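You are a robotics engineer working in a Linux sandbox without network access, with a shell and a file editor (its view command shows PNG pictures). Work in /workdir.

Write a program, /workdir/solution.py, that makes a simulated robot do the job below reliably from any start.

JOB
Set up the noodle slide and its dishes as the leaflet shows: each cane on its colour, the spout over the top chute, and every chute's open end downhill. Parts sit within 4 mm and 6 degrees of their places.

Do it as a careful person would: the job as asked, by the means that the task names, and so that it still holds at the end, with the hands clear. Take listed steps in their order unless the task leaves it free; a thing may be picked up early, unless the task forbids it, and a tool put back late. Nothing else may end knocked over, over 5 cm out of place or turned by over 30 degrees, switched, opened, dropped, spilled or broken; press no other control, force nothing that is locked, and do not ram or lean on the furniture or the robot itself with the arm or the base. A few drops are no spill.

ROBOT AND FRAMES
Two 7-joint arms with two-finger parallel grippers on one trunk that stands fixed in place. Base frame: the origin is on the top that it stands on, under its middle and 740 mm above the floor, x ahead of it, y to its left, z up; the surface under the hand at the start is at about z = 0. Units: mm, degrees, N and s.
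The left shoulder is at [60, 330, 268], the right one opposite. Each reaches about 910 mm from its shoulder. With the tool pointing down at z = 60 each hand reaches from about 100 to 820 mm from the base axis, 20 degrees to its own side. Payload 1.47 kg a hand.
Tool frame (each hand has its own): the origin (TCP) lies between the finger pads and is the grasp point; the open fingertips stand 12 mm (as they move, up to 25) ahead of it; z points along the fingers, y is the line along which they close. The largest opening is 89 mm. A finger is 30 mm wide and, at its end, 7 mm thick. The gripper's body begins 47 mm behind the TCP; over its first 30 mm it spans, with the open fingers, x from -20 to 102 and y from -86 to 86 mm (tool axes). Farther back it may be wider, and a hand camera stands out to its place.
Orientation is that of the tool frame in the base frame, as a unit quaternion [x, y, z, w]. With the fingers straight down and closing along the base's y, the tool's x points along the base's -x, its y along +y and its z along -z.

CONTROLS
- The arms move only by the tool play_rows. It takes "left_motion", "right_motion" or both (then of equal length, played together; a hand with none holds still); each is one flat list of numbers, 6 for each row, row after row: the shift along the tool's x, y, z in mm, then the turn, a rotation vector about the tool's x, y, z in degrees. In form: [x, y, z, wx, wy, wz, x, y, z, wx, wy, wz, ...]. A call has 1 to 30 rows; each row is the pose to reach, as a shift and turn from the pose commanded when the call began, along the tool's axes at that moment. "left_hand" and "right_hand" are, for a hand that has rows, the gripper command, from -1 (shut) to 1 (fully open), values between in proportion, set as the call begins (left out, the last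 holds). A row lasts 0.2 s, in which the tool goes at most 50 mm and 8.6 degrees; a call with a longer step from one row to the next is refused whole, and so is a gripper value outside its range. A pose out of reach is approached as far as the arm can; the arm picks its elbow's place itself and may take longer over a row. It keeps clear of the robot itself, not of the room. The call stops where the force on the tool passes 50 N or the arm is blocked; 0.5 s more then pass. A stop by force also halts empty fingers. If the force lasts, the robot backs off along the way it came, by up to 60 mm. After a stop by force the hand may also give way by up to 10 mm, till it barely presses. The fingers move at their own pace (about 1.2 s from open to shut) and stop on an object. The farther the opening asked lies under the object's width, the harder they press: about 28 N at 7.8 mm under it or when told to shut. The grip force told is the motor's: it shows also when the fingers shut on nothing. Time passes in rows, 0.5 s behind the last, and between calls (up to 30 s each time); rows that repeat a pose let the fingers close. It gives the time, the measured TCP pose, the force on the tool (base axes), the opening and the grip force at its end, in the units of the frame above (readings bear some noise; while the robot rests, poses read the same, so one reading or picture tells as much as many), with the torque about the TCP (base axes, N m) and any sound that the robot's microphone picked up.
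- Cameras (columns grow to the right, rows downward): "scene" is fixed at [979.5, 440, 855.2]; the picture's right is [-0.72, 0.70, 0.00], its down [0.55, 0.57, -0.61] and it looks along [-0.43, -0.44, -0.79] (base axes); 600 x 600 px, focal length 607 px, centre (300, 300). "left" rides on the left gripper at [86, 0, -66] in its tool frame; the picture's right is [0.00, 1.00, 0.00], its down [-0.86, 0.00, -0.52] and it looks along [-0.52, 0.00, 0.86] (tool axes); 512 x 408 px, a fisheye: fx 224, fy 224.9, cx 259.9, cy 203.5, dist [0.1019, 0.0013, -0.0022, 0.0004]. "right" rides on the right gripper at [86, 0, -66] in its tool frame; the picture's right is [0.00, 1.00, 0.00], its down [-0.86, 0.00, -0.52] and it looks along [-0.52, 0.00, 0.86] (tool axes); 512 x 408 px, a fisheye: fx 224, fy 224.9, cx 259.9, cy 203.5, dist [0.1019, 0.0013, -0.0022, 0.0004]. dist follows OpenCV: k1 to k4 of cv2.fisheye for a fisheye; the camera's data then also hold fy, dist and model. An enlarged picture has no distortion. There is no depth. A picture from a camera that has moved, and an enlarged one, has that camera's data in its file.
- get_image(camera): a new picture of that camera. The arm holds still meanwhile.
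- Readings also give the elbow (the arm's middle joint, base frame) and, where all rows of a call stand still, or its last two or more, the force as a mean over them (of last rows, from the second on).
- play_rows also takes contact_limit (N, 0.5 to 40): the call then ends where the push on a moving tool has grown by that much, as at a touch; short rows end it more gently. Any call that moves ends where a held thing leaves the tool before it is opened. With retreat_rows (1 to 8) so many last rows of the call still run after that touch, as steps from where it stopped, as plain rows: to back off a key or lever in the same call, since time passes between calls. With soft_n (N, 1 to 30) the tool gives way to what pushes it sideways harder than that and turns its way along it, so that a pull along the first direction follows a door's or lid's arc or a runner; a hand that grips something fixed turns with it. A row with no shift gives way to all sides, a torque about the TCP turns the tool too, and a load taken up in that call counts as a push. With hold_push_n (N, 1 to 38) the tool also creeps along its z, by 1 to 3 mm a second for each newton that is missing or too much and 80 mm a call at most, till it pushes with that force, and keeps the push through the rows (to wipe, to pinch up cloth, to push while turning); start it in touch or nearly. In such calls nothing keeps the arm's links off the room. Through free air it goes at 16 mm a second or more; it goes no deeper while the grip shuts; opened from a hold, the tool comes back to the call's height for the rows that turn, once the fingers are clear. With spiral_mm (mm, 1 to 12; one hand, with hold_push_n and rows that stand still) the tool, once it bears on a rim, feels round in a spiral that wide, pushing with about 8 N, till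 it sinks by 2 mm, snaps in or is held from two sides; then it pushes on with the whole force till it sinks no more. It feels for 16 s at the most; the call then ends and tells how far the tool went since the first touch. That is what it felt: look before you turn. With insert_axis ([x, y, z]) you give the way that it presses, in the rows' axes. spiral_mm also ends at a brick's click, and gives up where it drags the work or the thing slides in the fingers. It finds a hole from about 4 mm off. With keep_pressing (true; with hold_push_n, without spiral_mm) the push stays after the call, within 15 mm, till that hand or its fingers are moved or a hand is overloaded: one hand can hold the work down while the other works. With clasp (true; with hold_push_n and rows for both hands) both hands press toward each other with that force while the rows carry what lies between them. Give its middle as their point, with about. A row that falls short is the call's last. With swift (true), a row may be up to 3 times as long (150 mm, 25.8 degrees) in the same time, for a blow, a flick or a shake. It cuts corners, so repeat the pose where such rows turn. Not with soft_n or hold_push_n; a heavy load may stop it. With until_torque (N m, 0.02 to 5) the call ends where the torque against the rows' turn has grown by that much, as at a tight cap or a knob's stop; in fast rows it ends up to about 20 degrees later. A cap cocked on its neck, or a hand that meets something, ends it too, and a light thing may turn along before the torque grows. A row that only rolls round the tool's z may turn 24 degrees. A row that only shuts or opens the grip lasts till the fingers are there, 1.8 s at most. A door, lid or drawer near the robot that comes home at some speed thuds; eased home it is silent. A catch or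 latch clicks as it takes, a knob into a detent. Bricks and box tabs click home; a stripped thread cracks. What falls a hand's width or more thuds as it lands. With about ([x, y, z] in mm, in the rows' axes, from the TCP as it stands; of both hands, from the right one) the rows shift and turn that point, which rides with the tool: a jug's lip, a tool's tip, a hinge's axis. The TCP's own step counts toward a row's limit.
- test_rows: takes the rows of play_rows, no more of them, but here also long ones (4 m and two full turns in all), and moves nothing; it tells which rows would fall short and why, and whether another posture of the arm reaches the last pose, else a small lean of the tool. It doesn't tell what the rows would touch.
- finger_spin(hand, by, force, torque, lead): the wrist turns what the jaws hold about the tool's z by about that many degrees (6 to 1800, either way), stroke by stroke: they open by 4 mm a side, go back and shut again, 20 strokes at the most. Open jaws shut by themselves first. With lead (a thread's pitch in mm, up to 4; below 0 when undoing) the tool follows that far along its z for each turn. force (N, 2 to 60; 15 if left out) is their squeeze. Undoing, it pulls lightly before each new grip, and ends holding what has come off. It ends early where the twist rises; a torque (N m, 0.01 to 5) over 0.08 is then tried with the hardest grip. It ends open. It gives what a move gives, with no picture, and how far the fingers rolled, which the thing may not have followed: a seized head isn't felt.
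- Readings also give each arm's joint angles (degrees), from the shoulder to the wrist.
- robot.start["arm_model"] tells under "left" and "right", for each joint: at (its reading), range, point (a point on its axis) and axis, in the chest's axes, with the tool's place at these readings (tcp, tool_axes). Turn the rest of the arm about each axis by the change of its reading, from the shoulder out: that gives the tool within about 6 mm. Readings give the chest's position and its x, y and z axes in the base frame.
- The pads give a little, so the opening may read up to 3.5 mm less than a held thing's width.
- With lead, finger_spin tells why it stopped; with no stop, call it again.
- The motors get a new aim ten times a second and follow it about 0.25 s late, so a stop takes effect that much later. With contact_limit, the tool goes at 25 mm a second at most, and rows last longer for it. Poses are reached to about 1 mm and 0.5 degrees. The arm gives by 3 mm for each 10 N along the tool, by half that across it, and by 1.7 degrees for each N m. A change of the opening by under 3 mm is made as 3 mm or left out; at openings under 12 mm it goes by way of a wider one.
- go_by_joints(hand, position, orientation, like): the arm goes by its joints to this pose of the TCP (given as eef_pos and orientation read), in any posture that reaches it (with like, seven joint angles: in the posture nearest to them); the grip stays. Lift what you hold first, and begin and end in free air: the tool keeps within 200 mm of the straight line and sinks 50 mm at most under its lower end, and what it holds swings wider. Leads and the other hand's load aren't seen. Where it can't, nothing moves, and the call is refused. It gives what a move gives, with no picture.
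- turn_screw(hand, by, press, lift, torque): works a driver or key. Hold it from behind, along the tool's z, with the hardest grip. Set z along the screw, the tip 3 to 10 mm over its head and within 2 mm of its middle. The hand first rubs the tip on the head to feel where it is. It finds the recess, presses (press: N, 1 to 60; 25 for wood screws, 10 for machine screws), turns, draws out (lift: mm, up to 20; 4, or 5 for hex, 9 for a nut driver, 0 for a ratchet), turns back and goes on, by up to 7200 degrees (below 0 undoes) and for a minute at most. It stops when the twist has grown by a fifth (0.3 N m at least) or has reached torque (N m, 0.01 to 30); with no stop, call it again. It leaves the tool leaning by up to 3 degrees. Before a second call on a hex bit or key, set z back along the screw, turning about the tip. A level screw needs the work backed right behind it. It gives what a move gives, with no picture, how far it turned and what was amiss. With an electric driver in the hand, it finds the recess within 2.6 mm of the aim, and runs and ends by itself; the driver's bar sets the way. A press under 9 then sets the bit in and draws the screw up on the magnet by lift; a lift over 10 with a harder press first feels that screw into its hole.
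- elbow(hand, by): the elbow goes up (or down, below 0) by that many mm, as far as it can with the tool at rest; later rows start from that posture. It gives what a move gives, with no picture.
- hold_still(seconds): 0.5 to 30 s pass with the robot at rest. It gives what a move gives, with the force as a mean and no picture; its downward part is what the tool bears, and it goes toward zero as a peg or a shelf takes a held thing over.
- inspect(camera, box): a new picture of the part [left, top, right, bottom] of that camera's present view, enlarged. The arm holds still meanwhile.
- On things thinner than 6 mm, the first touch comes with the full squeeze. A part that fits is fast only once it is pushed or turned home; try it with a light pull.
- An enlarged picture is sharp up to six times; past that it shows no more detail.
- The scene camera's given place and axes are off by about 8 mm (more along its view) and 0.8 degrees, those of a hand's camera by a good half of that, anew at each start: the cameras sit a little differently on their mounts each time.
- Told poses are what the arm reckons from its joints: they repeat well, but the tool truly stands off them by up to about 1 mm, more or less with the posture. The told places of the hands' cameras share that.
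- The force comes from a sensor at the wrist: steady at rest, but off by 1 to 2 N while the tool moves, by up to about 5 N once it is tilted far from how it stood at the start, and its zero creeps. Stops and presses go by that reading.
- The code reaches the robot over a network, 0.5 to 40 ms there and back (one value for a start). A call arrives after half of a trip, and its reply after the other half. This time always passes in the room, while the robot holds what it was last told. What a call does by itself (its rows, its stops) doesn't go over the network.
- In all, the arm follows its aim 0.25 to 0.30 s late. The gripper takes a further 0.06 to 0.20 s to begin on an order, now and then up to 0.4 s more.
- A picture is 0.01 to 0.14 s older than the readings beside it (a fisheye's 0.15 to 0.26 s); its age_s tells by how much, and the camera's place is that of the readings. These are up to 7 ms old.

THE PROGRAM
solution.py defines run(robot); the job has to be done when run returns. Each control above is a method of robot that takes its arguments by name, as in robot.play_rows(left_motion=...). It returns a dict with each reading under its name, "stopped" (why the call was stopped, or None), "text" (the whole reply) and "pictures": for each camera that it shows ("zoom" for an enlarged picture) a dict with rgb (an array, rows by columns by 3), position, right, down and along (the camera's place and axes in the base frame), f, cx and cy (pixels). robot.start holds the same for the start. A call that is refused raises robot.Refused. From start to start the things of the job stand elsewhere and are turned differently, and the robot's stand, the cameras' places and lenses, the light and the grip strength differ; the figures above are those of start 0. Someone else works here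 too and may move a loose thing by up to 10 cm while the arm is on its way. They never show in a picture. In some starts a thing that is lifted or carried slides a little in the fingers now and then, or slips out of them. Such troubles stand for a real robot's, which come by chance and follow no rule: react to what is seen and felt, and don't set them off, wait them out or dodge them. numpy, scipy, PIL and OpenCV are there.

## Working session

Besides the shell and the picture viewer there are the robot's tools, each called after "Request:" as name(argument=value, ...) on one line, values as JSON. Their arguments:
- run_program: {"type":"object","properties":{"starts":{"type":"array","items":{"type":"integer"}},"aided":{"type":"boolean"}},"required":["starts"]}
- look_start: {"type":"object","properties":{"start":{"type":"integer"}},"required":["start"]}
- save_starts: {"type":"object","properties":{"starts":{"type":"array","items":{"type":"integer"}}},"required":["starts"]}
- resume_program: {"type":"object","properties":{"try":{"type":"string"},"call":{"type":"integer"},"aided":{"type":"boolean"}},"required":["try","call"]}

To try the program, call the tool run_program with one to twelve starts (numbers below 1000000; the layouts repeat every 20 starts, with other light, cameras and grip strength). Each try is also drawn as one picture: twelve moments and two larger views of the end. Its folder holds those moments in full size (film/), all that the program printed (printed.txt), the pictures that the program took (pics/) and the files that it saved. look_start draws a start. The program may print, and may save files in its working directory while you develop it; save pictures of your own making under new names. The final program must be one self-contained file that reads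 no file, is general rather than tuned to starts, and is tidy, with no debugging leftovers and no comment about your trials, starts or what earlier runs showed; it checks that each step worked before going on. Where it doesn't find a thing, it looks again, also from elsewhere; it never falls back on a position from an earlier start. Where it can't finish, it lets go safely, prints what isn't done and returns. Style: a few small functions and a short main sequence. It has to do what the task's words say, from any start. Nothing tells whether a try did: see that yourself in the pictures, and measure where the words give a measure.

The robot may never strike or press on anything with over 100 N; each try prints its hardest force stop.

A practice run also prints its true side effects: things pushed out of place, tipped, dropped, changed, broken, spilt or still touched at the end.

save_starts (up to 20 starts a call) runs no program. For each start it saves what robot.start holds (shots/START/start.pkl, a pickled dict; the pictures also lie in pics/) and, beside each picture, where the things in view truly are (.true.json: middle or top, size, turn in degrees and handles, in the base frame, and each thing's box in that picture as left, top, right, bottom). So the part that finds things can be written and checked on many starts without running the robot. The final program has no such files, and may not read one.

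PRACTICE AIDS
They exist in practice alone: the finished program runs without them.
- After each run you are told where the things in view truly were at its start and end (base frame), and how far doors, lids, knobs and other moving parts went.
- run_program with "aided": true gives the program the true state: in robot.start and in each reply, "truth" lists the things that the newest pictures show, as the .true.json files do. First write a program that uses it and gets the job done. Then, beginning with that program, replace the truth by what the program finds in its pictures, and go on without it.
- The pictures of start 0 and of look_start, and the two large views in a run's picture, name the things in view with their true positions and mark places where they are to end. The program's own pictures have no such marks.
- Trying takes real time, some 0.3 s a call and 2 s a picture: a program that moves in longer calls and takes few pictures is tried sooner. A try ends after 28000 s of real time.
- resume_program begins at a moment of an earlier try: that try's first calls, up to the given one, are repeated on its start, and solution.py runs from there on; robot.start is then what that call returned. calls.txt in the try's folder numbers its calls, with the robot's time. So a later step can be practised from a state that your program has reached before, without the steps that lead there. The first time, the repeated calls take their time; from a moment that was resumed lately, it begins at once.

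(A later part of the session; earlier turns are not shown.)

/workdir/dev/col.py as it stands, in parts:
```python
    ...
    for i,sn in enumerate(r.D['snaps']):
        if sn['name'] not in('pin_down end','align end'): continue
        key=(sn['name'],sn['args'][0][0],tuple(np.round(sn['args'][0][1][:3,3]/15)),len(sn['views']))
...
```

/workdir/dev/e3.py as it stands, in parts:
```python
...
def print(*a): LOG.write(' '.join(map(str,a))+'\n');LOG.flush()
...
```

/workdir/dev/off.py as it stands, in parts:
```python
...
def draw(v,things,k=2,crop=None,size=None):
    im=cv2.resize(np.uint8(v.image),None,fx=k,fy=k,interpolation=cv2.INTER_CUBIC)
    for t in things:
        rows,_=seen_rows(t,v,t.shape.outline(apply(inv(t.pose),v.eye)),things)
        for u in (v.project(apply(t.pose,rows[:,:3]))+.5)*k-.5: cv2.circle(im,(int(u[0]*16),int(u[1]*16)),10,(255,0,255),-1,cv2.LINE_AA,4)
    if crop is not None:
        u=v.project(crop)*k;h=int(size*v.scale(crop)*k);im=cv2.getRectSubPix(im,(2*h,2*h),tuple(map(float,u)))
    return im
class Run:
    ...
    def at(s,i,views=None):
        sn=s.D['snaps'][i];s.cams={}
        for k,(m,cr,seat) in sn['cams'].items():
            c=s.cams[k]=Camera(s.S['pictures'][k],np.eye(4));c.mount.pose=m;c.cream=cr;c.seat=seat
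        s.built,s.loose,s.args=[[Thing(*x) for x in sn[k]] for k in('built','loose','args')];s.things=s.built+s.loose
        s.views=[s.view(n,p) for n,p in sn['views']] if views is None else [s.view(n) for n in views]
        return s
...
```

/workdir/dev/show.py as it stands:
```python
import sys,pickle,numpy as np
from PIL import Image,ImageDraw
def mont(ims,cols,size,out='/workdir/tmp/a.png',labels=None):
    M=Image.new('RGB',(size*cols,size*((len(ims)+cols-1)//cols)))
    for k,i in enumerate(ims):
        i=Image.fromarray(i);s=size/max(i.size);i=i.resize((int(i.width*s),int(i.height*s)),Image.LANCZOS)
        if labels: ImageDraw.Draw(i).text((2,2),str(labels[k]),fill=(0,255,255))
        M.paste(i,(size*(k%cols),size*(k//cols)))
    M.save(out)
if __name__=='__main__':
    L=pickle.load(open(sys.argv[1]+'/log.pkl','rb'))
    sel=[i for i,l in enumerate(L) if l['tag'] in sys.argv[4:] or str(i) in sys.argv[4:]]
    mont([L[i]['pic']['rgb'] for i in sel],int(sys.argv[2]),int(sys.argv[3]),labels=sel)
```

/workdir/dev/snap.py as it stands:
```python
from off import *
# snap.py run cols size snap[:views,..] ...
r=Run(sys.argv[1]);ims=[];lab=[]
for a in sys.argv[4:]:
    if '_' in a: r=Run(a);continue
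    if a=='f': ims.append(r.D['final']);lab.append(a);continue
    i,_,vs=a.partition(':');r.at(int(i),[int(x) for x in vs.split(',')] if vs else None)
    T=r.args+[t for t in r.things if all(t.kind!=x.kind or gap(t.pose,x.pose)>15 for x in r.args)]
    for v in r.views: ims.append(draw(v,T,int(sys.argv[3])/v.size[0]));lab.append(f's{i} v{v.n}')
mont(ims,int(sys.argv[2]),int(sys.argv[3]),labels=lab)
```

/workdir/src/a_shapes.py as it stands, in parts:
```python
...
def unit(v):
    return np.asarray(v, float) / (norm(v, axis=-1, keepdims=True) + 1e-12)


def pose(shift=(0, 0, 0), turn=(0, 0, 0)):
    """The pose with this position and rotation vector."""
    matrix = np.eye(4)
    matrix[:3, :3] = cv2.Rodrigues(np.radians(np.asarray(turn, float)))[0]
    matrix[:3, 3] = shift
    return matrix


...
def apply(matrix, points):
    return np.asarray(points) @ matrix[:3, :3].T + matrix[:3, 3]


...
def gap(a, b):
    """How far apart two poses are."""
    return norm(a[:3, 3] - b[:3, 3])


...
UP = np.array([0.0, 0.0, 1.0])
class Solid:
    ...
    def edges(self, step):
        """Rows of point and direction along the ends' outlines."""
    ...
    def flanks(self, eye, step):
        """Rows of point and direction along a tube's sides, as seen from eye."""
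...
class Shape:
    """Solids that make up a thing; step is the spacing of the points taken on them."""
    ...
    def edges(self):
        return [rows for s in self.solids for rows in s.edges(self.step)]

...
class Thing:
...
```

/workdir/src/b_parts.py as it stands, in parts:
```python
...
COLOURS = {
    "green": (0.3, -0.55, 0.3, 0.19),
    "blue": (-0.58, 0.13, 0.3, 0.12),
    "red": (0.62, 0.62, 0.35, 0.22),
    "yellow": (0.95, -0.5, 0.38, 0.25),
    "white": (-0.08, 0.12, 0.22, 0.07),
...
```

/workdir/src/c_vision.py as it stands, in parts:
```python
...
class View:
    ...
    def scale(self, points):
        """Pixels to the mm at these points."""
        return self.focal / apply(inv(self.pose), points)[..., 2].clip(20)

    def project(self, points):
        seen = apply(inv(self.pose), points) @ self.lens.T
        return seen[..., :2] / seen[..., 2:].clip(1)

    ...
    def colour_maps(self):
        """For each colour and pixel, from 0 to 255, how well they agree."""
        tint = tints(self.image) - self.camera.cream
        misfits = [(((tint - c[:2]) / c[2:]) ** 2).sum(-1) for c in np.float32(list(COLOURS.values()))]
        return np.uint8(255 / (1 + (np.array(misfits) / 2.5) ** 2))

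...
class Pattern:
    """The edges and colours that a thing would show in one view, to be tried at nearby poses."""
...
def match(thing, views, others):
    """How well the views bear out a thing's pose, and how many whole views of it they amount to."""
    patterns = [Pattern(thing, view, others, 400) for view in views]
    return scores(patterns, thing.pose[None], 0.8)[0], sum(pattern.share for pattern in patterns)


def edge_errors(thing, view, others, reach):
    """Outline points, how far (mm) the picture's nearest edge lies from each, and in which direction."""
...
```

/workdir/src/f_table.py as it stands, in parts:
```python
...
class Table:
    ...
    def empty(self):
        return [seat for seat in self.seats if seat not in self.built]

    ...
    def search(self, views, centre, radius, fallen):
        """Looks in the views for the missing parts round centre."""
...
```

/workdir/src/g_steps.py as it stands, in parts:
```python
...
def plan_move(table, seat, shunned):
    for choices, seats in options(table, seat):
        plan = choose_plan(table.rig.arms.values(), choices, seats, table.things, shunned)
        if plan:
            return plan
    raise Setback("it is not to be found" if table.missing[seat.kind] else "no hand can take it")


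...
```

```bash
cd /workdir && ./lg 013_start2 301 337 170; echo; ./lg 013_start4 145 176 170;  ./lg 013_start4 441 456 170
```

```text
>> advance s124 call 307 <yellow cane [620 61.8 16 -0 0 85.8] te [-127 174.2 -10] tilt 0 yaw -178.0> 
 = plan_move s125-126 <yellow cane [620 61.8 16 -0 0 85.8] te [-127 174.2 -10] tilt 0 yaw -178.0> -> PLAN left <yellow cane [423.5 234.1 5.3 -0.1 0.3 -90.5] true-est [0.6
 308 542.20 l 1 left_hand [329.7 519.6 359.8 -0.1 0.1 -94.8] F [-0.2 0.2 0] w 46.3 el 551 [-32 -28 -2 121 -1 86 -128] 
 309 543.40 l go_by_joints  [352.7 447.9 345 -0.1 0.1 -96.5] F [0 0.1 0.2] w 46.3 el 545 [-18 -31 -2 126 -1 84 -116] 
 310 545.80 l go_by_joints  [423.4 235.3 299.9 0.1 -0.1 -99.1] F [-0.4 0.2 0.1] w 46.3 el 561 [24 -20 -8 125 -3 74 -81] 
 311 548.40 l 6 [423 234.1 108 0.2 -0.6 -99.1] F [-0.2 0.4 0] w 46.3 el 565 [24 -7 -10 146 -1 40 -83] 
 = pin_down s127-128 <yellow cane [423.8 233.2 5.9 -0.1 0.4 -90.2] te [0.3 1.6 0.2] tilt 0 yaw 118.0> v108,v109 3 -> 0.76
 314 550.10 l 2 [423.4 233.3 108.9 0.2 -0.6 -99.1] F [-0.1 0.3 -0.1] w 46.3 el 565 [24 -7 -10 146 -1 40 -83] 
 315 552.90 l 11 cl [424.6 233.6 59.8 0.2 -0.6 -99.1] F [-0.3 0.2 0.1] w 46.3 el 560 [24 0 -10 148 1 30 -85] 
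 = pin_down s129-130 <yellow cane [423.4 233.1 5.6 0.2 0.1 -95.7] te [0.6 1.8 0.4] tilt 0 yaw 118.0> v110 3 -> 0.68
 317 554.60 l 1 left_hand [424.6 233.4 59.9 0.1 -0.2 -99.2] F [-0.1 0.1 0] w 23.7 el 560 [24 1 -9 148 0 30 -84] 
 318 556.40 l 6 [424.9 233.4 83.9 0.1 -0.2 -99.1] F [-0.4 0 -0.1] w 23.7 el 563 [24 -2 -9 147 0 35 -84] 
 319 557.80 l 30 [423.9 233.4 143.7 0.1 -0.2 -99.2] F [-0.3 0.3 -0.3] w 0.0 el 566 [24 -11 -9 143 -2 47 -82] stopped in row 4 (left hand): the held thing left the tool; t
!! advance it slipped out of the fingers
 320 559.00 l 3 [423 233.8 260.4 0.1 -0.2 -99.2] F [-0.4 0.3 -0.3] w 0.0 el 561 [23 -19 -8 131 -2 68 -81] 
 321 560.10 l go_by_joints  [400.2 305.2 315.2 0.1 -0.2 -99.8] F [-0.1 0.2 -0.3] w 0.0 el 553 [8 -27 -3 128 -1 78 -94] 
 322 561.80 l go_by_joints  [329.8 520.5 360.4 0.2 -0 -94.9] F [-0.3 0.2 0] w 0.0 el 551 [-31 -28 -2 121 -1 86 -128] 
 = base s131 v111 moved [0.02, -0.03, 0.04] 0.81 0.70 0.90 0.87 0.88 0.34 0.87
 327 564.20 l go_by_joints  [331.2 432.2 355.9 -0.2 -3.7 -112.7] F [-0.4 0.1 0] w 0.0 el 538 [-19 -35 -2 126 1 89 -134] 
 328 565.80 l go_by_joints  [332.9 256.6 346.8 -0.5 -11.4 -154.6] F [0 0.3 -0.2] w 0.0 el 527 [12 -39 -4 132 8 85 -145] 
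 329 567.80 l 1 left_hand [333 256.9 346.7 -0.5 -11.4 -154.6] F [0 0.2 -0.2] w 88.9 el 527 [12 -39 -5 132 8 85 -145] 
 331 569.00 l go_by_joints  [345.2 288.9 339.9 4.4 -17 -127.1] F [-0.2 0.1 0.1] w 88.9 el 520 [4 -42 -7 136 12 81 -128] 
 332 570.40 l go_by_joints  [366.3 345.5 329 12.7 -26.6 -78.3] F [-0.2 -0.1 0.1] w 88.9 el 523 [-6 -40 -13 140 22 76 -98] 
 333 571.60 l go_by_joints  [384.4 394.9 319.2 19.1 -33.2 -27.2] F [-0.5 0.1 -0.1] w 88.9 el 540 [-14 -33 -19 139 32 75 -74] 
 335 574.30 l go_by_joints  [460.6 247.6 332.5 9.8 -1 -4.1] F [-0.2 0.5 0.1] w 88.9 el 560 [11 -21 0 124 0 67 8] 
 336 576.00 l go_by_joints  [517.3 138.3 341.9 0.5 23.1 26.5] F [-0.3 0.1 0] w 88.9 el 541 [47 13 -17 82 -16 95 58] 
>> search s132 call 337 v114,v115,v116,v117 [423.9 233.4 0] 150
>> study s133 call 337 <yellow cane [426.8 234.8 5.7 -0.3 -1.8 51.6] te [0.4 -0 0.7] tilt 0 yaw 94.0>
 338 586.30 l go_by_joints  [493.5 188.9 338.3 -0.8 12.2 -5.4] F [-0.5 -0.1 0.2] w 88.9 el 561 [40 0 -16 98 -11 87 19] 
 339 588.40 l go_by_joints  [460.4 260 332.7 -3.1 -7 -50.5] F [-0.3 0 0] w 88.9 el 565 [2 -12 2 112 8 82 -46] 
 340 590.40 l go_by_joints  [426.6 330.9 328.1 -4.9 -25.5 -94.5] F [0 0.1 -0.2] w 88.9 el 564 [1 -15 -15 117 20 88 -110] 
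 341 592.20 l go_by_joints  [398.1 392.2 323.1 -5.9 -37.3 -141.1] F [-0.2 -0.1 -0.2] w 88.9 el 565 [-6 -9 -23 115 27 100 -164] 
 343 594.30 l go_by_joints  [462.8 328.1 333.3 -5.8 -28 -86.5] F [-0.1 0.2 -0.2] w 88.9 el 565 [3 -6 -18 109 24 91 -105] 
 344 596.20 l go_by_joints  [517.8 273 341.3 -5.5 -18.9 -47.2] F [-0.2 0.2 -0.3] w 88.9 el 560 [8 0 -11 98 19 87 -53] 
 = pin_down s134-135 <yellow cane [426.2 233.5 5.5 -0.1 -0.3 49.9] te [0.8 0.6 0.6] tilt 0 yaw 94.0> v118,v119,v120 -> 0.66
 = study s133-136 <yellow cane [426.2 233.5 5.5 -0.1 -0.3 49.9] te [0.8 0.6 0.6] tilt 0 yaw 94.0> -> True
 + <yellow cane [426.2 233.5 5.5 -0.1 -0.3 49.9] te [0.8 0.6 0.6] tilt 0 yaw 94.0> loose

>> advance s40 call 147 <basket [659.9 -134.8 19 -0 0 95.1] te [-9.9 -290.2 -13] tilt 0 yaw 90.0> 
 = plan_move s41-42 <basket [659.9 -134.8 19 -0 0 95.1] te [-9.9 -290.2 -13] tilt 0 yaw 90.0> -> PLAN right <basket [649.6 -424.5 4.9 0.5 0.2 -88.7] true-est [0.2 -0.6 1.
 148 297.60 r 1 right_hand [329.7 -519.8 359.9 0.2 -0.1 94.6] F [0 0 0] w 88.8 el 550 [-32 -28 -2 122 0 86 -128] 
 149 299.50 r go_by_joints  [502.8 -468.6 327.5 -0.3 -0.4 56.3] F [-0.6 0 0.2] w 88.8 el 563 [4 -3 -21 103 -1 79 -72] 
 150 301.20 r go_by_joints  [651.2 -424.1 300.2 -0.8 -0.3 16.6] F [-0.3 0.1 -0.2] w 88.8 el 508 [-8 26 0 69 0 84 -25] 
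 151 302.90 r 6 [650.5 -424.2 101.2 -0.4 0.1 16.6] F [0.4 -0.3 0.2] w 88.8 el 488 [-9 32 0 93 0 54 -25] 
 = pin_down s43-44 <basket [648.2 -424.8 3.8 0.7 0.1 -94.5] te [2.6 46.8 2.6] tilt 0 yaw 91.0> v49,v50 3 -> 0.54
 154 304.60 r 2 [649.1 -423.8 100.7 -0.6 -0.3 16.7] F [-0.4 -0.3 0.2] w 88.8 el 488 [-8 32 0 93 0 54 -25] 
 155 307.10 r 11 cl [649 -424.5 62.3 -0.7 -0.2 16.6] F [-0.1 -0.3 0.6] w 88.8 el 475 [-9 35 0 95 0 49 -25] stopped in row 10 touch
 156 308.90 r 6 [648.8 -424.4 110.2 -0.6 -0.3 16.7] F [-0.1 0.3 0.2] w 88.8 el 490 [-8 31 0 93 0 55 -25] 
>> recheck s45 call 156 <basket [649.6 -424.5 4.9 0.5 0.2 -88.7] te [1.2 46.4 1.3] tilt 0 yaw 91.0>
>> study s46 call 156 <basket [649.6 -424.5 4.9 0.5 0.2 -88.7] te [1.2 46.4 1.3] tilt 0 yaw 91.0>
 157 310.40 r 4 [648.7 -424.9 261.4 -0.8 -0.3 16.6] F [-0.4 0 -0.5] w 88.8 el 511 [-9 25 0 78 0 77 -25] 
 158 311.60 r go_by_joints  [628.7 -456.2 304.6 1.4 7.5 33.7] F [0.1 0.2 0.1] w 88.8 el 520 [-17 22 2 75 6 82 -50] 
 159 313.40 r go_by_joints  [582.2 -531.3 314.6 6.9 27.3 74.4] F [-0.1 -0.6 0.2] w 88.8 el 518 [-38 22 7 76 25 90 -108] 
 160 315.20 r go_by_joints  [542.7 -595.4 323.9 10.4 40.4 123.1] F [-0.4 -0.7 0.6] w 88.8 el 488 [-54 32 12 66 34 104 -152] 
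 162 317.10 r go_by_joints  [608.9 -517.6 329.3 10.5 26.3 66.6] F [0 -0.4 0.5] w 88.8 el 518 [-35 22 6 74 26 87 -98] 
 163 318.90 r go_by_joints  [666.8 -451.7 334 10 12.6 29.5] F [-0.2 -0.6 0.3] w 88.8 el 514 [-22 24 8 70 11 79 -47] 
 = pin_down s47-48 <basket [654.7 -421 6.8 -2.5 -11.8 -85.4] te [-1.8 72.5 5.1] tilt 0 yaw 90.0> v51,v52,v53 -> 0.08
 = study s46-49 <basket [654.7 -421 6.8 -2.5 -11.8 -85.4] te [-1.8 72.5 5.1] tilt 0 yaw 90.0> -> False
!! advance the fingers did not get hold of it
 166 321.30 r go_by_joints  [513.5 -483.3 345.9 5.6 6.8 64.3] F [0.1 0.1 0.4] w 88.8 el 563 [-29 -2 6 101 9 78 -88] 
 167 323.60 r go_by_joints  [330.5 -521 359.7 -0.2 -0 94.8] F [-0.8 -0.2 0] w 88.8 el 551 [-32 -28 -1 121 -1 86 -129] 
 = base s50 v54 moved [-0.02, 0.01, -0.02] 0.86 0.88
 172 327.00 r go_by_joints  [539.9 -470.3 340.2 8.6 21.2 124.5] F [-0.1 -0.4 0.3] w 88.8 el 557 [-44 4 18 96 22 82 -152] 
 174 328.90 r go_by_joints  [548.3 -484.4 338.4 10.8 22.1 111.1] F [-0.6 -0.4 0.3] w 88.8 el 554 [-44 5 16 95 24 80 -140] 
 175 330.50 r go_by_joints  [577.4 -532.9 330.4 17.2 25.3 60.1] F [-0.6 -0.5 0.6] w 88.8 el 542 [-44 12 12 90 30 78 -98] 
 176 331.90 r go_by_joints  [602.8 -574.9 323.1 22.3 27.8 11.1] F [-0.2 -0.9 0.7] w 88.8 el 525 [-47 20 11 83 35 77 -62] 
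 178 334.40 r go_by_joints  [647.2 -435.2 324.5 14.5 -3.6 -18.3] F [0 -0.3 0.2] w 88.8 el 545 [-17 11 8 92 -3 61 10] 
 179 336.10 r go_by_joints  [684.6 -317.8 325.1 4 -29.5 -46.9] F [-0.9 -0.2 -0.3] w 88.8 el 485 [28 33 -25 63 -17 85 59] 
>> search s51 call 180 v57,v58,v59,v60 [649.8 -424.4 0] 150
 + <basket [652.7 -352 6.3 0 0.2 -88.6] te [-0.7 -1.1 -0.2] tilt 0 yaw 90.0> loose
>> advance s194 call 438 <yellow cane [662.2 21.2 16 0 0 95.2] te [-175.2 108.8 -10] tilt 0 yaw -116.0> 
 = plan_move s195-196 <yellow cane [662.2 21.2 16 0 0 95.2] te [-175.2 108.8 -10] tilt 0 yaw -116.0> -> PLAN left <yellow cane [487.4 129.9 5.5 -0.4 0.4 -90.6] true-est [
 439 745.90 l 1 left_hand [330.3 520.4 359.5 0 0.2 -94.8] F [-0.6 -0.3 0.5] w 45.5 el 551 [-30 -28 -3 122 -1 86 -128] 
 440 747.50 l go_by_joints  [377.2 412.3 342.8 -2.9 -0.3 -70] F [-0.8 -0.3 0.7] w 45.5 el 553 [-13 -26 0 123 0 86 -83] 
 441 749.60 l go_by_joints  [442.2 261.2 319.3 -6.3 -1.2 -31.7] F [-1.1 -0.4 0.4] w 45.5 el 565 [20 -12 -10 114 0 84 -20] 
 442 751.40 l go_by_joints  [497.9 131.7 300.1 -9.5 -1.7 8.6] F [-1 0 0.7] w 45.5 el 552 [24 7 -3 95 5 85 29] 
 443 753.10 l 6 [497.3 131.8 106.8 -9.5 -1.9 8.5] F [-0.9 -0.4 0.1] w 45.5 el 534 [24 16 -2 115 7 56 26] 
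 = pin_down s197-198 <yellow cane [487.7 130.5 5.1 -0.8 0.5 -91.3] te [-0.3 -0.7 1.1] tilt 0 yaw -116.0> v143,v144 3 -> 0.80
 446 754.90 l 2 [497.3 133.5 107.2 -9.1 -2.2 8.4] F [-0.9 -0.1 0.5] w 45.5 el 535 [23 16 -2 116 7 55 25] 
 447 757.70 l 11 cl [490 131.1 59.3 -9.2 -2.2 8.4] F [-0.9 -0.3 0.6] w 45.5 el 525 [24 20 -1 119 8 48 25] 
 = pin_down s199-200 <yellow cane [488.5 130.9 5.9 -0.4 0.1 -90.9] te [-1.4 -1 0.2] tilt 0 yaw -116.0> v145 3 -> 0.74
 449 759.40 l 1 left_hand [489.5 131.1 59.3 -8.9 -1.9 8.5] F [-0.7 -0.2 0.7] w 23.7 el 525 [24 20 -1 119 7 48 25] 
 450 761.10 l 6 [489.4 130.8 83.4 -8.9 -1.9 8.5] F [-1.2 -0.3 0.3] w 0.0 el 532 [24 17 -1 119 7 51 26] stopped in row 6 (left hand): the held thing left the tool; the com
!! advance it slipped out of the fingers
 451 762.70 l 5 [489 130.9 264.5 -8.9 -1.9 8.5] F [-1.1 -0.1 0] w 0.0 el 555 [23 5 -1 103 5 78 29] 
 452 764.30 l go_by_joints  [445 238.6 316.7 -6.6 -1.6 -25.4] F [-1 -0.5 0.5] w 0.0 el 566 [11 -11 0 113 2 84 -14] 
```

```bash
cd /workdir && cat > lq <<'E'
#!/bin/bash
# lq RUN a b : compact events
./lg $1 $2 $3 400 | grep -v 'go_by_joints\|^>> study\|= study' | sed -E 's/= plan_move.*PLAN/PLAN/; s/ (te|true-est) (\[[^]]*\]) tilt ([0-9]+) yaw [-0-9.]+/ te\2/g; s/ el [0-9]+ \[[^]]*\]//; s/(= sink).*->/\1/; s/(>> advance s[0-9]+ call [0-9]+ <[a-z ]+).*/\1/' | if [ -z "$4" ]; then grep -v '^ [0-9]'; else cat; fi | cut -c1-190
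E
chmod +x lq; ./lq 013_start4 252 411; ./lq 013_start6 141 211 | tr '\n' ';'
```

```text
>> advance s96 call 259 <pot 
 PLAN right <pot [560.7 -424.6 6.1 0.3 -0.1 -91.7] te[0.2 -0.3 0]> w 38/60 seatc 0 src [560.9 -424.7 45.5 -0.3 0.1 -18.3] roll 188 dst [574.6 -163.6 55.3 -0 -0 55.8] roll 142
 = pin_down s99-100 <pot [560.7 -424.5 5.7 0.2 -0.1 -92.8] te[0.3 -0.5 0.4]> v93,v94 3 -> 0.61
 = pin_down s101-102 <pot [561 -424.6 5.5 -0.2 -0 -97.2] te[0 -0.4 0.5]> v95 3 -> 0.69
 = align s103-104 <pot [574.2 -164.7 32.4 0.2 0.6 -12.2] te[0.7 1.5 1.8]> v96,v97 3 -> 0.65
 = sink False
 = sink False
 = sink False
 = sink False
 = sink False
 = sink False
 = sink False
 = align s119-120 <pot [573.4 -167.5 32.1 -0.5 1.7 -12.4] te[2.8 4 3.5]> v98,v99 3 -> 0.64
 = sink True
 = align s123-124 <pot [574.1 -163.1 19.5 -0.7 -0.1 -12.1] te[-0.9 -0.9 -4.3]> v100,v101 -> 0.58
>> recheck s125 call 304 <pot [574.9 -163.1 18.7 -0.1 -0.3 -12.4] te[-1.9 -0.8 -3.6]>
 = pin_down s127-128 <pot [575.5 -161.8 18.2 -8 -5.5 -13.3] te[-0.3 -0.7 0]> v102,v103,v104 -> 0.71
 + <pot [575.5 -161.8 18.2 -8 -5.5 -13.3] te[-0.3 -0.7 0]> loose
 = base s130 v105 moved [-0.04, -0.01, -0.01] 0.85 0.62 0.88 0.88 0.88
>> advance s131 call 321 <pot 
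 PLAN right <pot [575.5 -161.8 18.2 -8 -5.5 -13.3] te[-0.3 -0.7 0]> w 38/60 seatc 0 src [570 -165.6 57 8 5.5 34.2] roll 162 dst [574.6 -163.6 55.3 -0 -0 53.7] roll 144
 = pin_down s134-135 <pot [574.7 -161.6 17.9 -7.7 -6 -12.7] te[0.5 -0.7 0.3]> v108,v109 3 -> 0.73
 = pin_down s136-137 <pot [574.7 -162.1 17.8 -8.1 -5.5 -14.4] te[0.6 -0.3 0.5]> v110 3 -> 0.70
 = align s138-139 <pot [573.1 -166.4 32.3 0.8 1.3 10] te[1.7 3 2.2]> v111,v112 3 -> 0.68
 = sink True
 = align s142-143 <pot [577.6 -160.2 20.6 -10.9 -9.8 9] te[-0.5 -0 -1.7]> v113,v114 -> 0.72
>> recheck s144 call 341 <pot [575.2 -163.1 18.9 0.2 -0.1 10] te[-1.3 0.1 -4.8]>
 = pin_down s146-147 <pot [576.6 -159.8 20.3 -9.8 -10.1 11.5] te[0.2 -0.4 -1.6]> v115,v116,v117 -> 0.73
 + <pot [576.6 -159.8 20.3 -9.8 -10.1 11.5] te[0.2 -0.4 -1.6]> loose
 = base s149 v118 moved [0.06, 0.01, 0.0] 0.85 0.62 0.89 0.88 0.89
>> advance s150 call 358 <pot 
 PLAN right <pot [576.6 -159.8 20.3 -9.8 -10.1 11.5] te[0.2 -0.4 -1.6]> w 38/60 seatc 0 src [569.9 -166.7 58.4 9.8 10.1 61.3] roll 133 dst [574.6 -163.6 55.3 -0 -0 52.5] roll 145
 = pin_down s153-154 <pot [576 -159.6 18.9 -9.7 -9.7 10.9] te[0.7 -0.7 -0.3]> v121,v122 3 -> 0.74
 = pin_down s155-156 <pot [576 -160.3 19.9 -9.8 -9.9 10.6] te[0.7 0 -1.2]> v123 3 -> 0.75
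 = align s157-158 <pot [572.6 -166.6 32.4 0.4 -0.1 3.8] te[1.3 3.6 1.7]> v124,v125 3 -> 0.66
 = sink False
 = sink False
 = sink False
 = sink False
 = sink False
 = sink False
 = sink False
 = align s173-174 <pot [575.5 -160.8 35.8 -0.5 0.8 5.1] te[0.6 0.5 0.5]> v126,v127 3 -> 0.75
 = sink True
 = align s177-178 <pot [574.6 -164.5 15.2 -0 0.8 5.4] te[-0.6 0.2 1]> v128,v129 -> 0.64
 + <pot [574.6 -164.5 15.2 -0 0.8 5.4] te[-0.6 0.2 1]> BUILT [-0 -0.9 -0.8 0.1 0.8 -0]
 = base s179 v130 moved [-0.04, -0.07, 0.0] 0.86 0.63 0.89 0.88 0.90 0.72
>> advance s38 call 142 <basin ; PLAN right <basin [650.7 -255.2 7.2 -0.1 -0.2 -91.4] te[-0.7 0.2 -1.1]> w 6/28 seatc 0 src [610.1 -275.6 50.1 0.1 0.2 -63.4] roll 249 dst [574.2 -100.7 59 0 0 -80] roll 284; = pin_down s41-42 <basin [649.6 -255.7 5.5 0.2 -0.1 -90] te[0.3 0.7 0.6]> v48,v49 3 -> 0.83; = pin_down s43-44 <basin [650.6 -254.3 5.6 -0.1 -0.6 -90.6] te[-0.6 -0.5 0.7]> v50 3 -> 0.80; = align s45-46 <basin [617.9 -93.5 33.6 0.4 -0.2 -108.4] te[-0 0.5 -0.3]> v51,v52 3 -> 0.83; = sink True; = align s49-50 <basin [618.8 -92.5 16.7 0.2 -0.2 -109.2] te[0.2 0.6 -0.5]> v53,v54 -> 0.83; + <basin [618.8 -92.5 16.7 0.2 -0.2 -109.2] te[0.2 0.6 -0.5]> BUILT [-0.2 -0.1 0.7 0.1 0.2 -0]; = base s51 v55 moved [0.11, -0.43, 0.19] 0.88 0.83;>> recheck s52 call 175 <spout [356.2 -302.5 0 17.3 -2.3 -14.5] >; = pin_down s54-55 <spout [378.5 -289.7 63.6 -12.5 10.2 -27.4] > v58,v59,v60,v61,v62 -> 0.16;>> search s57 call 204 v63,v64,v65,v66 [379.3 -307.4 0] 150; = pin_down s59-60 <spout [357.4 -294.6 14.4 33.7 43 -35.3] > v67,v68,v69,v70,v71 -> 0.65; + <spout [357.4 -294.6 14.4 33.7 43 -35.3] > loose;
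```

```bash
cd /workdir && ./py dev/snap.py 013_start4 3 420 104 120 174; ./lq 013_start4 266 272 1;  ./lq 013_start4 296 306 1
```

```text
 = align s103-104 <pot [574.2 -164.7 32.4 0.2 0.6 -12.2] te[0.7 1.5 1.8]> v96,v97 3 -> 0.65
 275 494.80 r 2 [575.9 -162.8 67.1 0.1 0.7 55.7] F [-0.7 -0.4 -0.1] w 37.4 
 276 496.90 r 13 cl [575.6 -162.8 61.1 0.1 0.7 55.7] F [-1.1 -0.8 0.4] w 37.4 stopped in row 8 touch
 277 498.00 r 3 [575.5 -162.8 66.4 0.1 0.7 55.7] F [-0.8 -0.2 -0.6] w 37.4 
 = sink False
 278 498.90 r 2 [575.4 -163 67.3 0.4 0.5 55.7] F [-0.4 -0.2 -0.4] w 37.4 
 279 501.10 r 13 cl [575.9 -163.2 61.2 0.5 0.3 55.7] F [-0.3 -0.4 0.5] w 37.4 stopped in row 8 touch
 = align s119-120 <pot [573.4 -167.5 32.1 -0.5 1.7 -12.4] te[2.8 4 3.5]> v98,v99 3 -> 0.64
 299 526.00 r 2 [576.8 -160.6 68.6 -0 2.3 55.6] F [-0.7 -0.4 -0.3] w 37.4 
 300 528.20 r 13 cl [577.3 -160.4 61.4 -0.1 2.3 55.7] F [-1.2 -0.1 0.9] w 37.4 stopped in row 9 touch
 = sink True
 301 529.40 r 1 right_hand [577.2 -160.4 61.4 -0.1 2.3 55.7] F [-0.8 0 0.2] w 60.3 
 302 531.10 r 6 [576.9 -162.2 109.4 -0.1 2.3 55.7] F [-0.7 -0.4 -0.2] w 60.3 
 = align s123-124 <pot [574.1 -163.1 19.5 -0.7 -0.1 -12.1] te[-0.9 -0.9 -4.3]> v100,v101 -> 0.58
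>> recheck s125 call 304 <pot [574.9 -163.1 18.7 -0.1 -0.3 -12.4] te[-1.9 -0.8 -3.6]>
 305 533.70 r 4 [576.2 -161.9 262.4 -0.1 2.2 55.7] F [-0.5 -0.1 -0.1] w 60.3 
```

View /workdir/tmp/a.png

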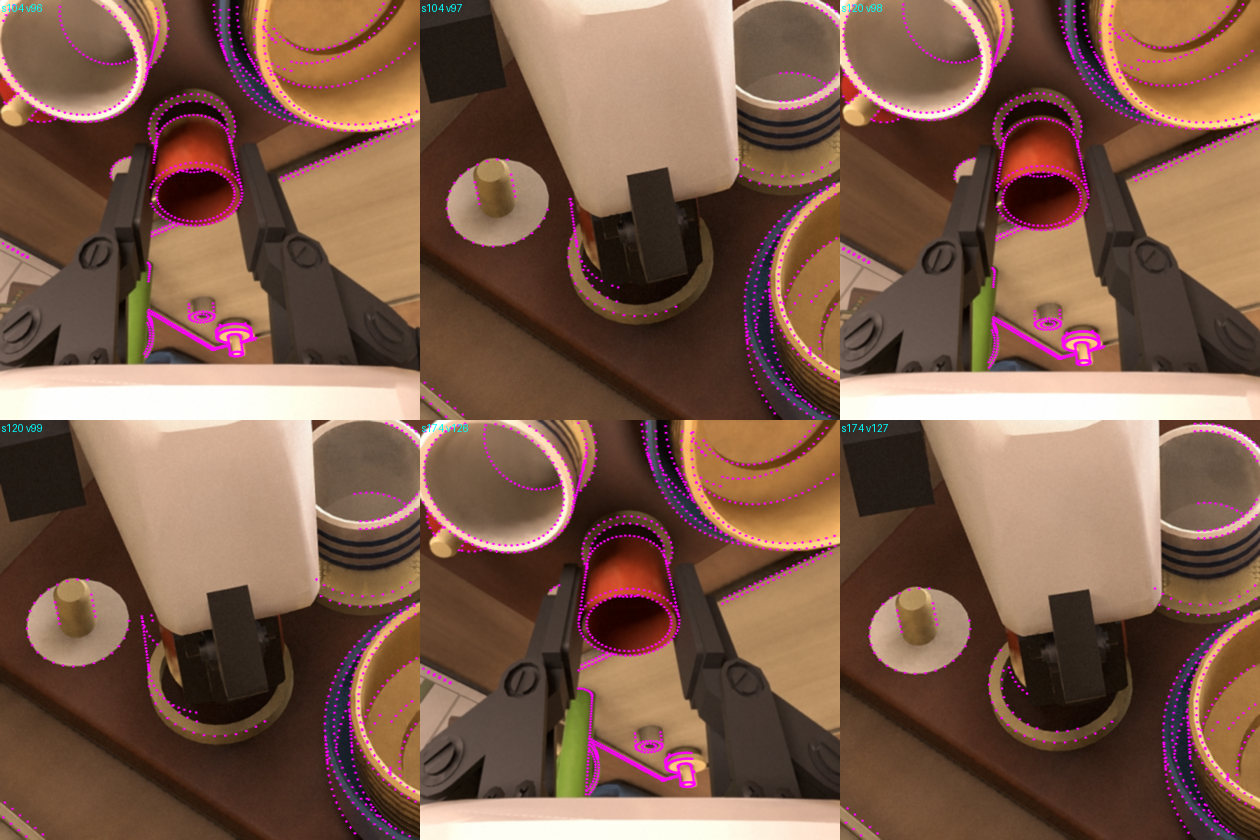

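```bash
cd /workdir && cat > dev/st.py <<'E'
import re,sys,subprocess
for run in sys.argv[1:]:
    L=subprocess.run(['./lg',run,'all'],capture_output=True,text=True).stdout.splitlines();out=[]
    for i,l in enumerate(L):
        if l.startswith('>> advance'): out.append('%d:%s '%(i+1,re.search('<([a-z]+)',l)[1]))
        elif not out: continue
        elif '= sink' in l: out[-1]+='+' if l.strip().endswith('True') else '-'
        elif '= align' in l: out[-1]+='a' if float(l.split('->')[1])>.36 else 'A'
        elif '>> recheck' in l: out[-1]+=' R(%s)'%re.search('<([a-z]+)',l)[1]
        elif '>> search' in l: out[-1]+='S'
        elif '>> review' in l: out.append('%d:review'%(i+1))
        elif '!! advance' in l or 'Error' in l: out[-1]+='!'+l[11:40]
        elif l.startswith('END'): out.append(l)
    print(run,'; '.join(o for o in out if not o.endswith(' a+a')))
E
./py dev/st.py 013_start{2,4,5,6} | sed -E 's/ [0-9]+:pot !it is not to be found[^;]*;//g'
```

```text
013_start2 271:lid aa+a; 301:yellow !it slipped out of the fingersS; 389:chute a---+a; 481:chute aa+a; 511:red a+a R(pot)SSSSSSS; END real 4062.40
013_start4 145:basket  R(basket)!the fingers did not get hold S; 201:cup aa+a; 252:pot a-------a+a R(pot); 320:pot a+a R(pot); 357:pot a-------a+a; 441:yellow !it slipped out of the fingersS; 766:review R(pot) R(yellow); END real 3961.44
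013_start5 196:cup  R(cup)!it was not where it had been S; 384:chute aa+a; 569:white a-+a; 601:spout a+a R(spout); 671:review R(pot); END real 3862.78
013_start6 141:basin a+a R(spout)S; 265:cup !it slipped out of the fingersS; 479:blue aa+a; 643:spout aa+a R(spout); 714:review R(pot); END real 4024.26
```

```bash
cd /workdir && cat > tmp/t9.py <<'E'
from off import *
import re
def holds(name):
    r=Run(name);L=open(f'runs/{name}/log.txt').read().splitlines();first=False
    for l in L:
        if l.startswith('>> advance'):first=True
        if '= align' in l and first:
            first=False;i,j=map(int,re.search(r's(\d+)-(\d+)',l).groups());m=re.search(r'true-est \[([^\]]*)\]',l)
            post=r.at(j).args[0];true=post.middle+np.array(m[1].split(),float) if m else None
            yield r,i,post,true
if __name__=='__main__':
  rows=defaultdict(list)
  for name in sys.argv[1:]:
    for r,i,post,true in holds(name):
        pr=r.at(i).args[0];v=r.views[0];x=unit((v.eye-pr.middle)*(1,1,0));M=np.c_[x,np.cross(UP,x),UP]
        f=lambda d:' '.join('%4.1f'%a for a in d@M)
        rows[pr.kind].append(f(post.middle-pr.middle)+(' /'+f(true-pr.middle) if true is not None else ''))
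  for k,v in rows.items():print(k,' | '.join(v))
E
./py tmp/t9.py 013_start{2,4,5,6}
```

```text
basin -1.3 -1.5  0.9 /-0.6 -0.1  0.7 |  2.0  0.5  2.2 / 1.7  0.4  1.4 |  1.5 -0.2 -0.0 / 1.5 -0.8 -0.8 |  1.1 -1.1  0.6 / 0.6 -1.2  0.3
basket -0.4 -0.0  0.2 /-0.2  0.4  0.4 |  0.7  0.1  1.3 / 1.1  0.3  1.2 |  0.9  0.5  0.5 / 0.6 -0.1 -0.1 | -0.7  0.1  0.4 /-1.5  1.4  0.5
cup -1.3  1.1  1.9 / 0.5  0.5  0.0 | -0.7  0.1  1.5 /-0.7  0.2  1.9 | -0.9 -0.7 -5.3 /-1.1 -0.2 -5.9 |  1.0  0.8  0.4 / 0.5  0.0  0.7 | -0.4  0.6 -0.6 /-0.6 -0.2 -0.1 |  0.1  0.6  0.6 / 0.2  0.2 -0.2 | -1.1 -0.4  0.5 /-0.5 -0.1  1.1 | -0.1  1.4 -0.1 / 0.0  1.0 -0.1
pot -1.5 -0.7  0.8 /-1.2 -0.3  0.6 | -1.1  0.2 -1.4 / 0.6  0.4  0.4 | -2.6 -0.3 -1.2 / 0.8 -0.0  1.0 | -3.7 -0.7 -1.0 / 0.0  0.3  0.7 | -1.4 -0.6 -1.0 /-0.4 -0.6  0.2 | -1.0  0.1  0.6 /-0.2  1.0 -0.6
lid -2.2  0.9 -2.6 /-1.5  0.6 -3.0 |  1.0  0.2  0.0 / 0.4 -0.1  0.3 | -1.2  0.4 -0.5 /-1.8  0.2 -0.7 |  0.5  0.4  0.5 / 0.4 -0.3 -0.3
yellow cane  0.4 -0.4  0.7 / 1.1 -0.0  0.6 | -1.6  0.4  0.6 /-3.0  0.5  0.6 | -0.1  0.8 -0.2 /-0.3  0.1 -0.3 | -1.2 -0.6  1.9 /-1.6  0.4  1.1 | -0.1 -0.3 -0.9 /-0.7 -0.4 -0.5 | -0.1  0.2  1.1 / 0.1 -0.2  1.5 |  0.6 -0.5  0.2 / 0.6  0.1  1.2 |  1.7  0.2  1.4 / 0.7  0.2  0.4
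chute  1.7 -0.2 -0.7 /-0.2  0.7 -2.0 |  2.7 -0.7 -9.4 / 1.9  1.1 -16.4 |  0.7 -0.1  1.3 / 0.1 -0.7 -1.4 | -0.2 -0.4  1.6 /-1.5 -1.2  0.7 | -0.3  0.4 -0.0 / 0.1 -0.2 -1.3 | -1.0 -0.1  4.0 /-0.2 -0.7  1.7 |  1.3  0.6  2.8 /-0.0  0.1  1.3 | -1.2  0.1 -0.0 /-1.2  0.4 -0.6 |  1.5  0.2  1.3 / 0.2 -0.1 -0.2 |  0.7 -1.0  2.3 /-0.8 -0.4  0.6 | -0.3 -0.2  2.8 /-0.5 -0.2  1.1
blue cane -2.0 -0.6  0.1 /-1.8  0.3  0.0 |  0.6 -0.5  1.3 / 0.2  0.2  1.3 | -0.1  0.7 -0.9 /-0.7  0.2 -0.4 | -0.5  0.8  0.5 /-0.4  0.0  0.8 | -1.1 -0.9 -0.2 /-0.1  0.1 -0.6 | -0.0  0.8 -1.6 /-0.4  0.1 -2.0 | -0.7 -0.6 -1.1 /-0.5 -1.1 -0.7 | -4.1 -0.1 -2.1 /-4.4  0.6 -1.4
red cane -2.0 -1.1 -1.0 /-1.0  0.1 -1.1 | -0.8  1.0  0.3 /-1.4 -0.1  0.5 |  0.5  1.2  2.1 / 0.3 -0.7  0.3 |  0.3 -0.1  1.1 / 0.6 -0.2  1.0 | -0.3  0.3  0.5 /-0.2  0.5 -0.0 |  0.2  0.1  0.2 / 0.5 -0.1  0.2 |  1.0  0.3  1.6 / 1.0 -0.2  1.9
white cane  3.5 -0.5  0.5 |  0.7 -0.8  0.5 |  0.7 -0.2  0.7
spout  0.2  0.1 -0.8 |  0.2  0.6  0.5 | -0.8  1.0 -0.2 |  1.3  1.2  0.0 | -1.1 -0.8 -0.9
```

```bash
cd /workdir && cat > tmp/t10.py <<'E'
__name__='x';exec(open('tmp/t9.py').read())
ims=[]
for name in sys.argv[2:]:
    for r,i,post,true in holds(name):
        if post.kind==sys.argv[1]:
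            r.at(i+1);v=r.views[0];t=post
            ims+=[draw(v,[],5,t.middle,26),draw(v,[t],5,t.middle,26)];break
mont(ims,2,500)
E
./py tmp/t10.py pot 013_start4 013_start5
```

```text
(no output)
```

View /workdir/tmp/a.png

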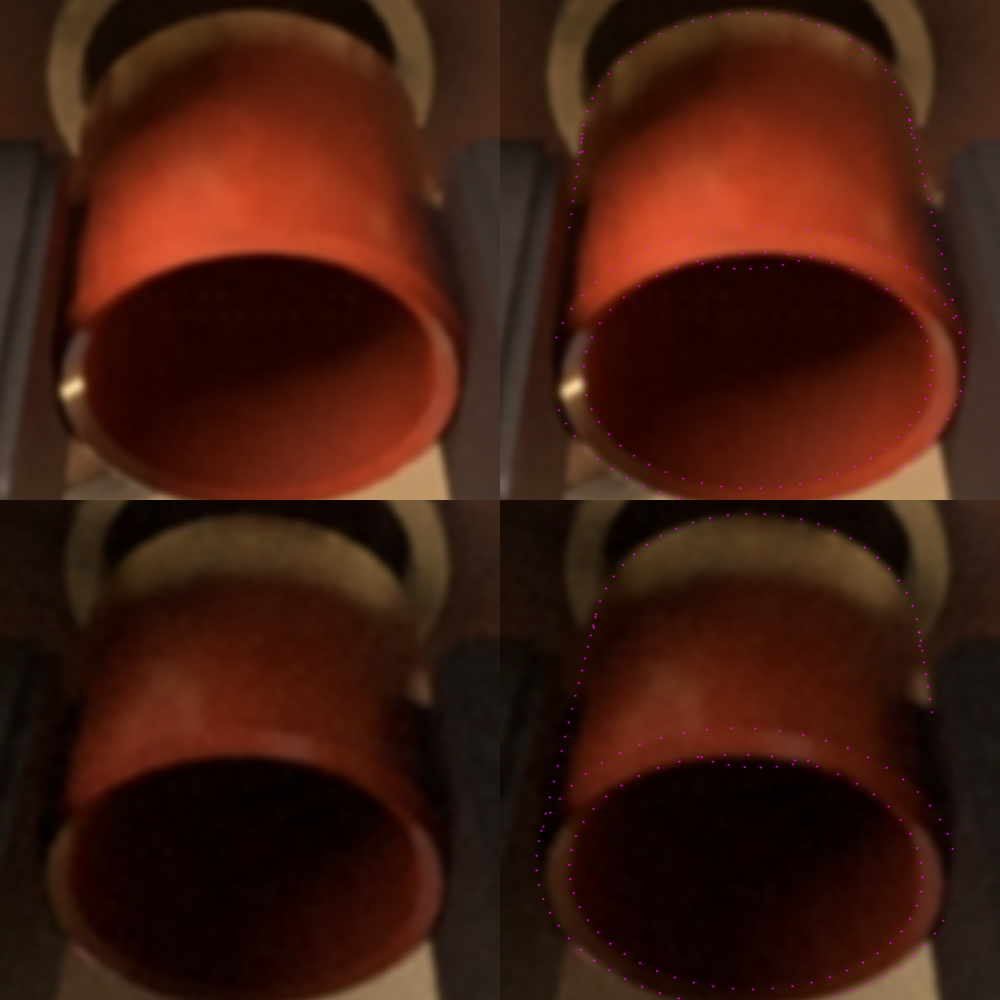

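```bash
cd /workdir && cat > dev/res.py <<'E'
# per-outline residuals (mm, + = outward) and edge/colour scores, from well-constrained snaps
from off import *
kinds=sys.argv[1].split(',');acc=defaultdict(list);col=defaultdict(list)
for name in sys.argv[2:]:
    r=Run(name);n=Counter()
    for i,s in enumerate(r.D['snaps']):
        if s['name'] in('pin_down end','align end') and s['args'][0][0] in kinds and len(s['views'])>1 and n[s['args'][0][0]]<5:
            r.at(i);t=r.args[0];n[t.kind]+=1;oth=[o for o in r.things if o.kind!=t.kind or gap(o.pose,t.pose)>9]
            if match(t,r.views,oth)[0]<.5:continue
            full=t.shape
            for v in r.views:
                eye=apply(inv(t.pose),v.eye);near=v.scale(t.middle)>0 and norm(eye)<260
                p=Pattern(t,v,oth,400);px=np.int32(v.project(apply(t.pose,p.patches[:,:3]))+.5)
                for c,(x,y) in zip(np.int32(p.patches[:,3]),px):col[t.kind,list(COLOURS)[c]].append(v.colour_maps[c,y,x]/255)
                for k,so in enumerate(full.solids):
                    for j,rows in enumerate([*so.edges(1),np.vstack([np.empty((0,6)),*so.flanks(eye,1)])]):
                        if not len(rows):continue
                        sh=Shape(full.solids);sh.outline=lambda e:rows;x=Thing(t.kind,t.pose,sh);m=edge_errors(x,v,oth,1.2)
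                        if m is None:continue
                        pts,ways,err,w=m;loc=apply(inv(t.pose@so.at),pts);out=unit(loc*(1,1,0))@(t.pose@so.at)[:3,:3].T;up=(t.pose@so.at)[:3,2]
                        l0=apply(so.into,rows[:,:3]);key=t.kind,k,'r%.1f'%np.hypot(*l0[0,:2]) if so.outer else j,'side' if np.ptp(l0[:,2])>.1 else 'z%.0f'%l0[0,2]
                        acc[key].append((np.c_[(ways*out).sum(1),ways@up,err,w*(abs(err)<1.2)*near],Pattern(x,v,oth,400).edges(t.pose[None],.8)[0][0],len(pts)))
for key,L in sorted(acc.items(),key=str):
    A=np.vstack([l[0] for l in L]);w=A[:,3]/(A[:,3].sum()+1e-9);x=np.linalg.solve(A[:,:2].T@(A[:,:2]*w[:,None])+.01*np.eye(2),A[:,:2].T@(w*A[:,2]))
    print(*key,'dr %.2f dz %.2f'%tuple(x),'edge %.2f'%np.average([l[1] for l in L],weights=[l[2] for l in L]),'n',len(A))
print({k:round(np.mean(v),2).item() for k,v in col.items()})
E
(./py dev/res.py "chute,yellow cane,basin" 013_start{2,4,5,6} > tmp/o1 & ./py dev/res.py pot,cup,"red cane",spout 013_start{2,4,5,6}; wait; cat tmp/o1)
```

```text
cup 0 r23.0 z0 dr 0.01 dz 0.54 edge 0.95 n 1383
cup 1 r20.0 z3 dr 0.00 dz 0.33 edge 0.70 n 651
cup 2 r20.0 z46 dr -0.06 dz -0.05 edge 0.91 n 3765
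cup 2 r23.0 side dr -0.10 dz -0.00 edge 0.94 n 2654
cup 2 r23.0 z46 dr -0.00 dz -0.12 edge 0.88 n 4228
pot 0 r19.0 z0 dr 0.13 dz 0.42 edge 0.91 n 1426
pot 1 r16.0 z3 dr 0.39 dz -0.48 edge 0.68 n 938
pot 2 r16.0 z32 dr 0.01 dz 0.01 edge 0.95 n 3122
pot 2 r19.0 side dr -0.05 dz 0.00 edge 0.88 n 1912
pot 2 r19.0 z32 dr -0.05 dz -0.15 edge 0.89 n 3682
red cane 0 r11.9 z0 dr -0.03 dz 0.10 edge 0.87 n 1226
red cane 1 r12.0 side dr -0.10 dz -0.00 edge 0.93 n 5647
red cane 2 r12.0 side dr 0.14 dz -0.00 edge 0.95 n 1284
red cane 2 r12.0 z63 dr 0.27 dz 0.14 edge 0.94 n 1908
red cane 2 r12.0 z77 dr 0.13 dz 0.35 edge 0.94 n 1913
red cane 3 r12.0 side dr -0.09 dz -0.00 edge 0.94 n 5062
red cane 4 r11.9 z140 dr -0.26 dz -0.06 edge 0.96 n 2919
red cane 4 r6.3 z140 dr -0.12 dz 0.01 edge 0.98 n 1566
spout 0 r4.2 z0 dr -0.20 dz 0.41 edge 0.79 n 397
spout 1 r6.0 side dr -0.05 dz 0.00 edge 0.87 n 244
spout 1 r6.0 z12 dr 0.15 dz 0.35 edge 0.82 n 207
spout 2 r21.0 side dr -0.12 dz 0.00 edge 0.79 n 312
spout 2 r21.0 z12 dr -0.50 dz 0.27 edge 0.67 n 3449
spout 3 r18.0 z58 dr -0.05 dz -0.29 edge 0.95 n 3557
spout 3 r21.0 side dr 0.09 dz 0.00 edge 0.86 n 3262
spout 3 r21.0 z58 dr -0.04 dz -0.02 edge 0.87 n 4744
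spout 4 r4.2 side dr -0.03 dz 0.00 edge 0.93 n 2470
spout 4 r4.2 z52 dr -0.05 dz 0.13 edge 0.77 n 855
{('pot', 'red'): 0.62, ('spout', 'green'): 0.71, ('spout', 'cream'): 0.9, ('red cane', 'cream'): 0.77, ('red cane', 'green'): 0.76, ('red cane', 'red'): 0.66, ('cup', 'white'): 0.87}
basin 0 r36.0 z0 dr 0.15 dz -0.68 edge 0.39 n 256
basin 1 r33.0 z3 dr 0.11 dz 0.28 edge 0.77 n 3467
basin 5 r45.0 z14 dr 0.46 dz -0.13 edge 0.57 n 3452
basin 5 r45.0 z34 dr -0.06 dz -0.17 edge 0.96 n 7741
basin 5 r47.8 side dr -0.02 dz 0.00 edge 0.92 n 1260
basin 5 r47.8 z14 dr -0.02 dz 0.46 edge 0.92 n 4257
basin 5 r47.8 z34 dr 0.10 dz -0.27 edge 0.93 n 8407
chute 0 r16.0 z90 dr 1.08 dz 0.40 edge 0.72 n 1605
chute 0 r20.0 side dr 0.00 dz 0.00 edge 0.97 n 2551
chute 0 r20.0 z90 dr 1.25 dz 0.70 edge 0.95 n 847
chute 1 r20.0 z-90 dr 0.00 dz 0.00 edge 0.95 n 687
chute 10 r6.0 side dr 0.00 dz 0.00 edge 0.99 n 8
chute 2 0 z4 dr -0.03 dz -0.14 edge 0.94 n 5863
chute 2 2 z4 dr 0.44 dz 0.38 edge 0.92 n 5855
chute 3 0 z4 dr 0.50 dz 0.61 edge 0.94 n 5893
chute 3 2 z4 dr 0.15 dz 0.04 edge 0.94 n 5822
chute 4 1 z4 dr 1.10 dz -0.64 edge 0.88 n 1234
chute 4 3 z4 dr 0.45 dz -0.16 edge 0.80 n 1208
chute 5 r10.0 side dr 0.00 dz 0.00 edge 0.98 n 111
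chute 5 r10.0 z12 dr 0.00 dz 0.00 edge 0.83 n 187
chute 6 r4.2 z0 dr 0.00 dz 0.00 edge 0.96 n 13
chute 7 r6.0 side dr 0.00 dz 0.00 edge 0.87 n 8
chute 8 r10.0 side dr 0.00 dz 0.00 edge 0.87 n 41
chute 8 r10.0 z12 dr 0.00 dz 0.00 edge 0.79 n 199
chute 9 r4.2 z0 dr 0.00 dz 0.00 edge 0.91 n 45
yellow cane 0 r11.9 z0 dr -0.05 dz -0.07 edge 0.87 n 682
yellow cane 1 r12.0 side dr 0.00 dz 0.00 edge 0.87 n 1579
yellow cane 2 r12.0 side dr 0.14 dz -0.00 edge 0.91 n 1280
yellow cane 2 r12.0 z18 dr 0.29 dz -0.10 edge 0.85 n 1950
yellow cane 2 r12.0 z32 dr 0.16 dz -0.16 edge 0.92 n 1962
yellow cane 3 r12.0 side dr -0.08 dz -0.00 edge 0.92 n 1537
yellow cane 4 r11.9 z50 dr -0.25 dz -0.04 edge 0.94 n 3424
yellow cane 4 r6.3 z50 dr -0.03 dz -0.25 edge 0.97 n 1848
{('yellow cane', 'green'): 0.61, ('yellow cane', 'cream'): 0.85, ('yellow cane', 'yellow'): 0.68, ('basin', 'blue'): 0.8, ('chute', 'cream'): 0.88, ('chute', 'green'): 0.35}
```

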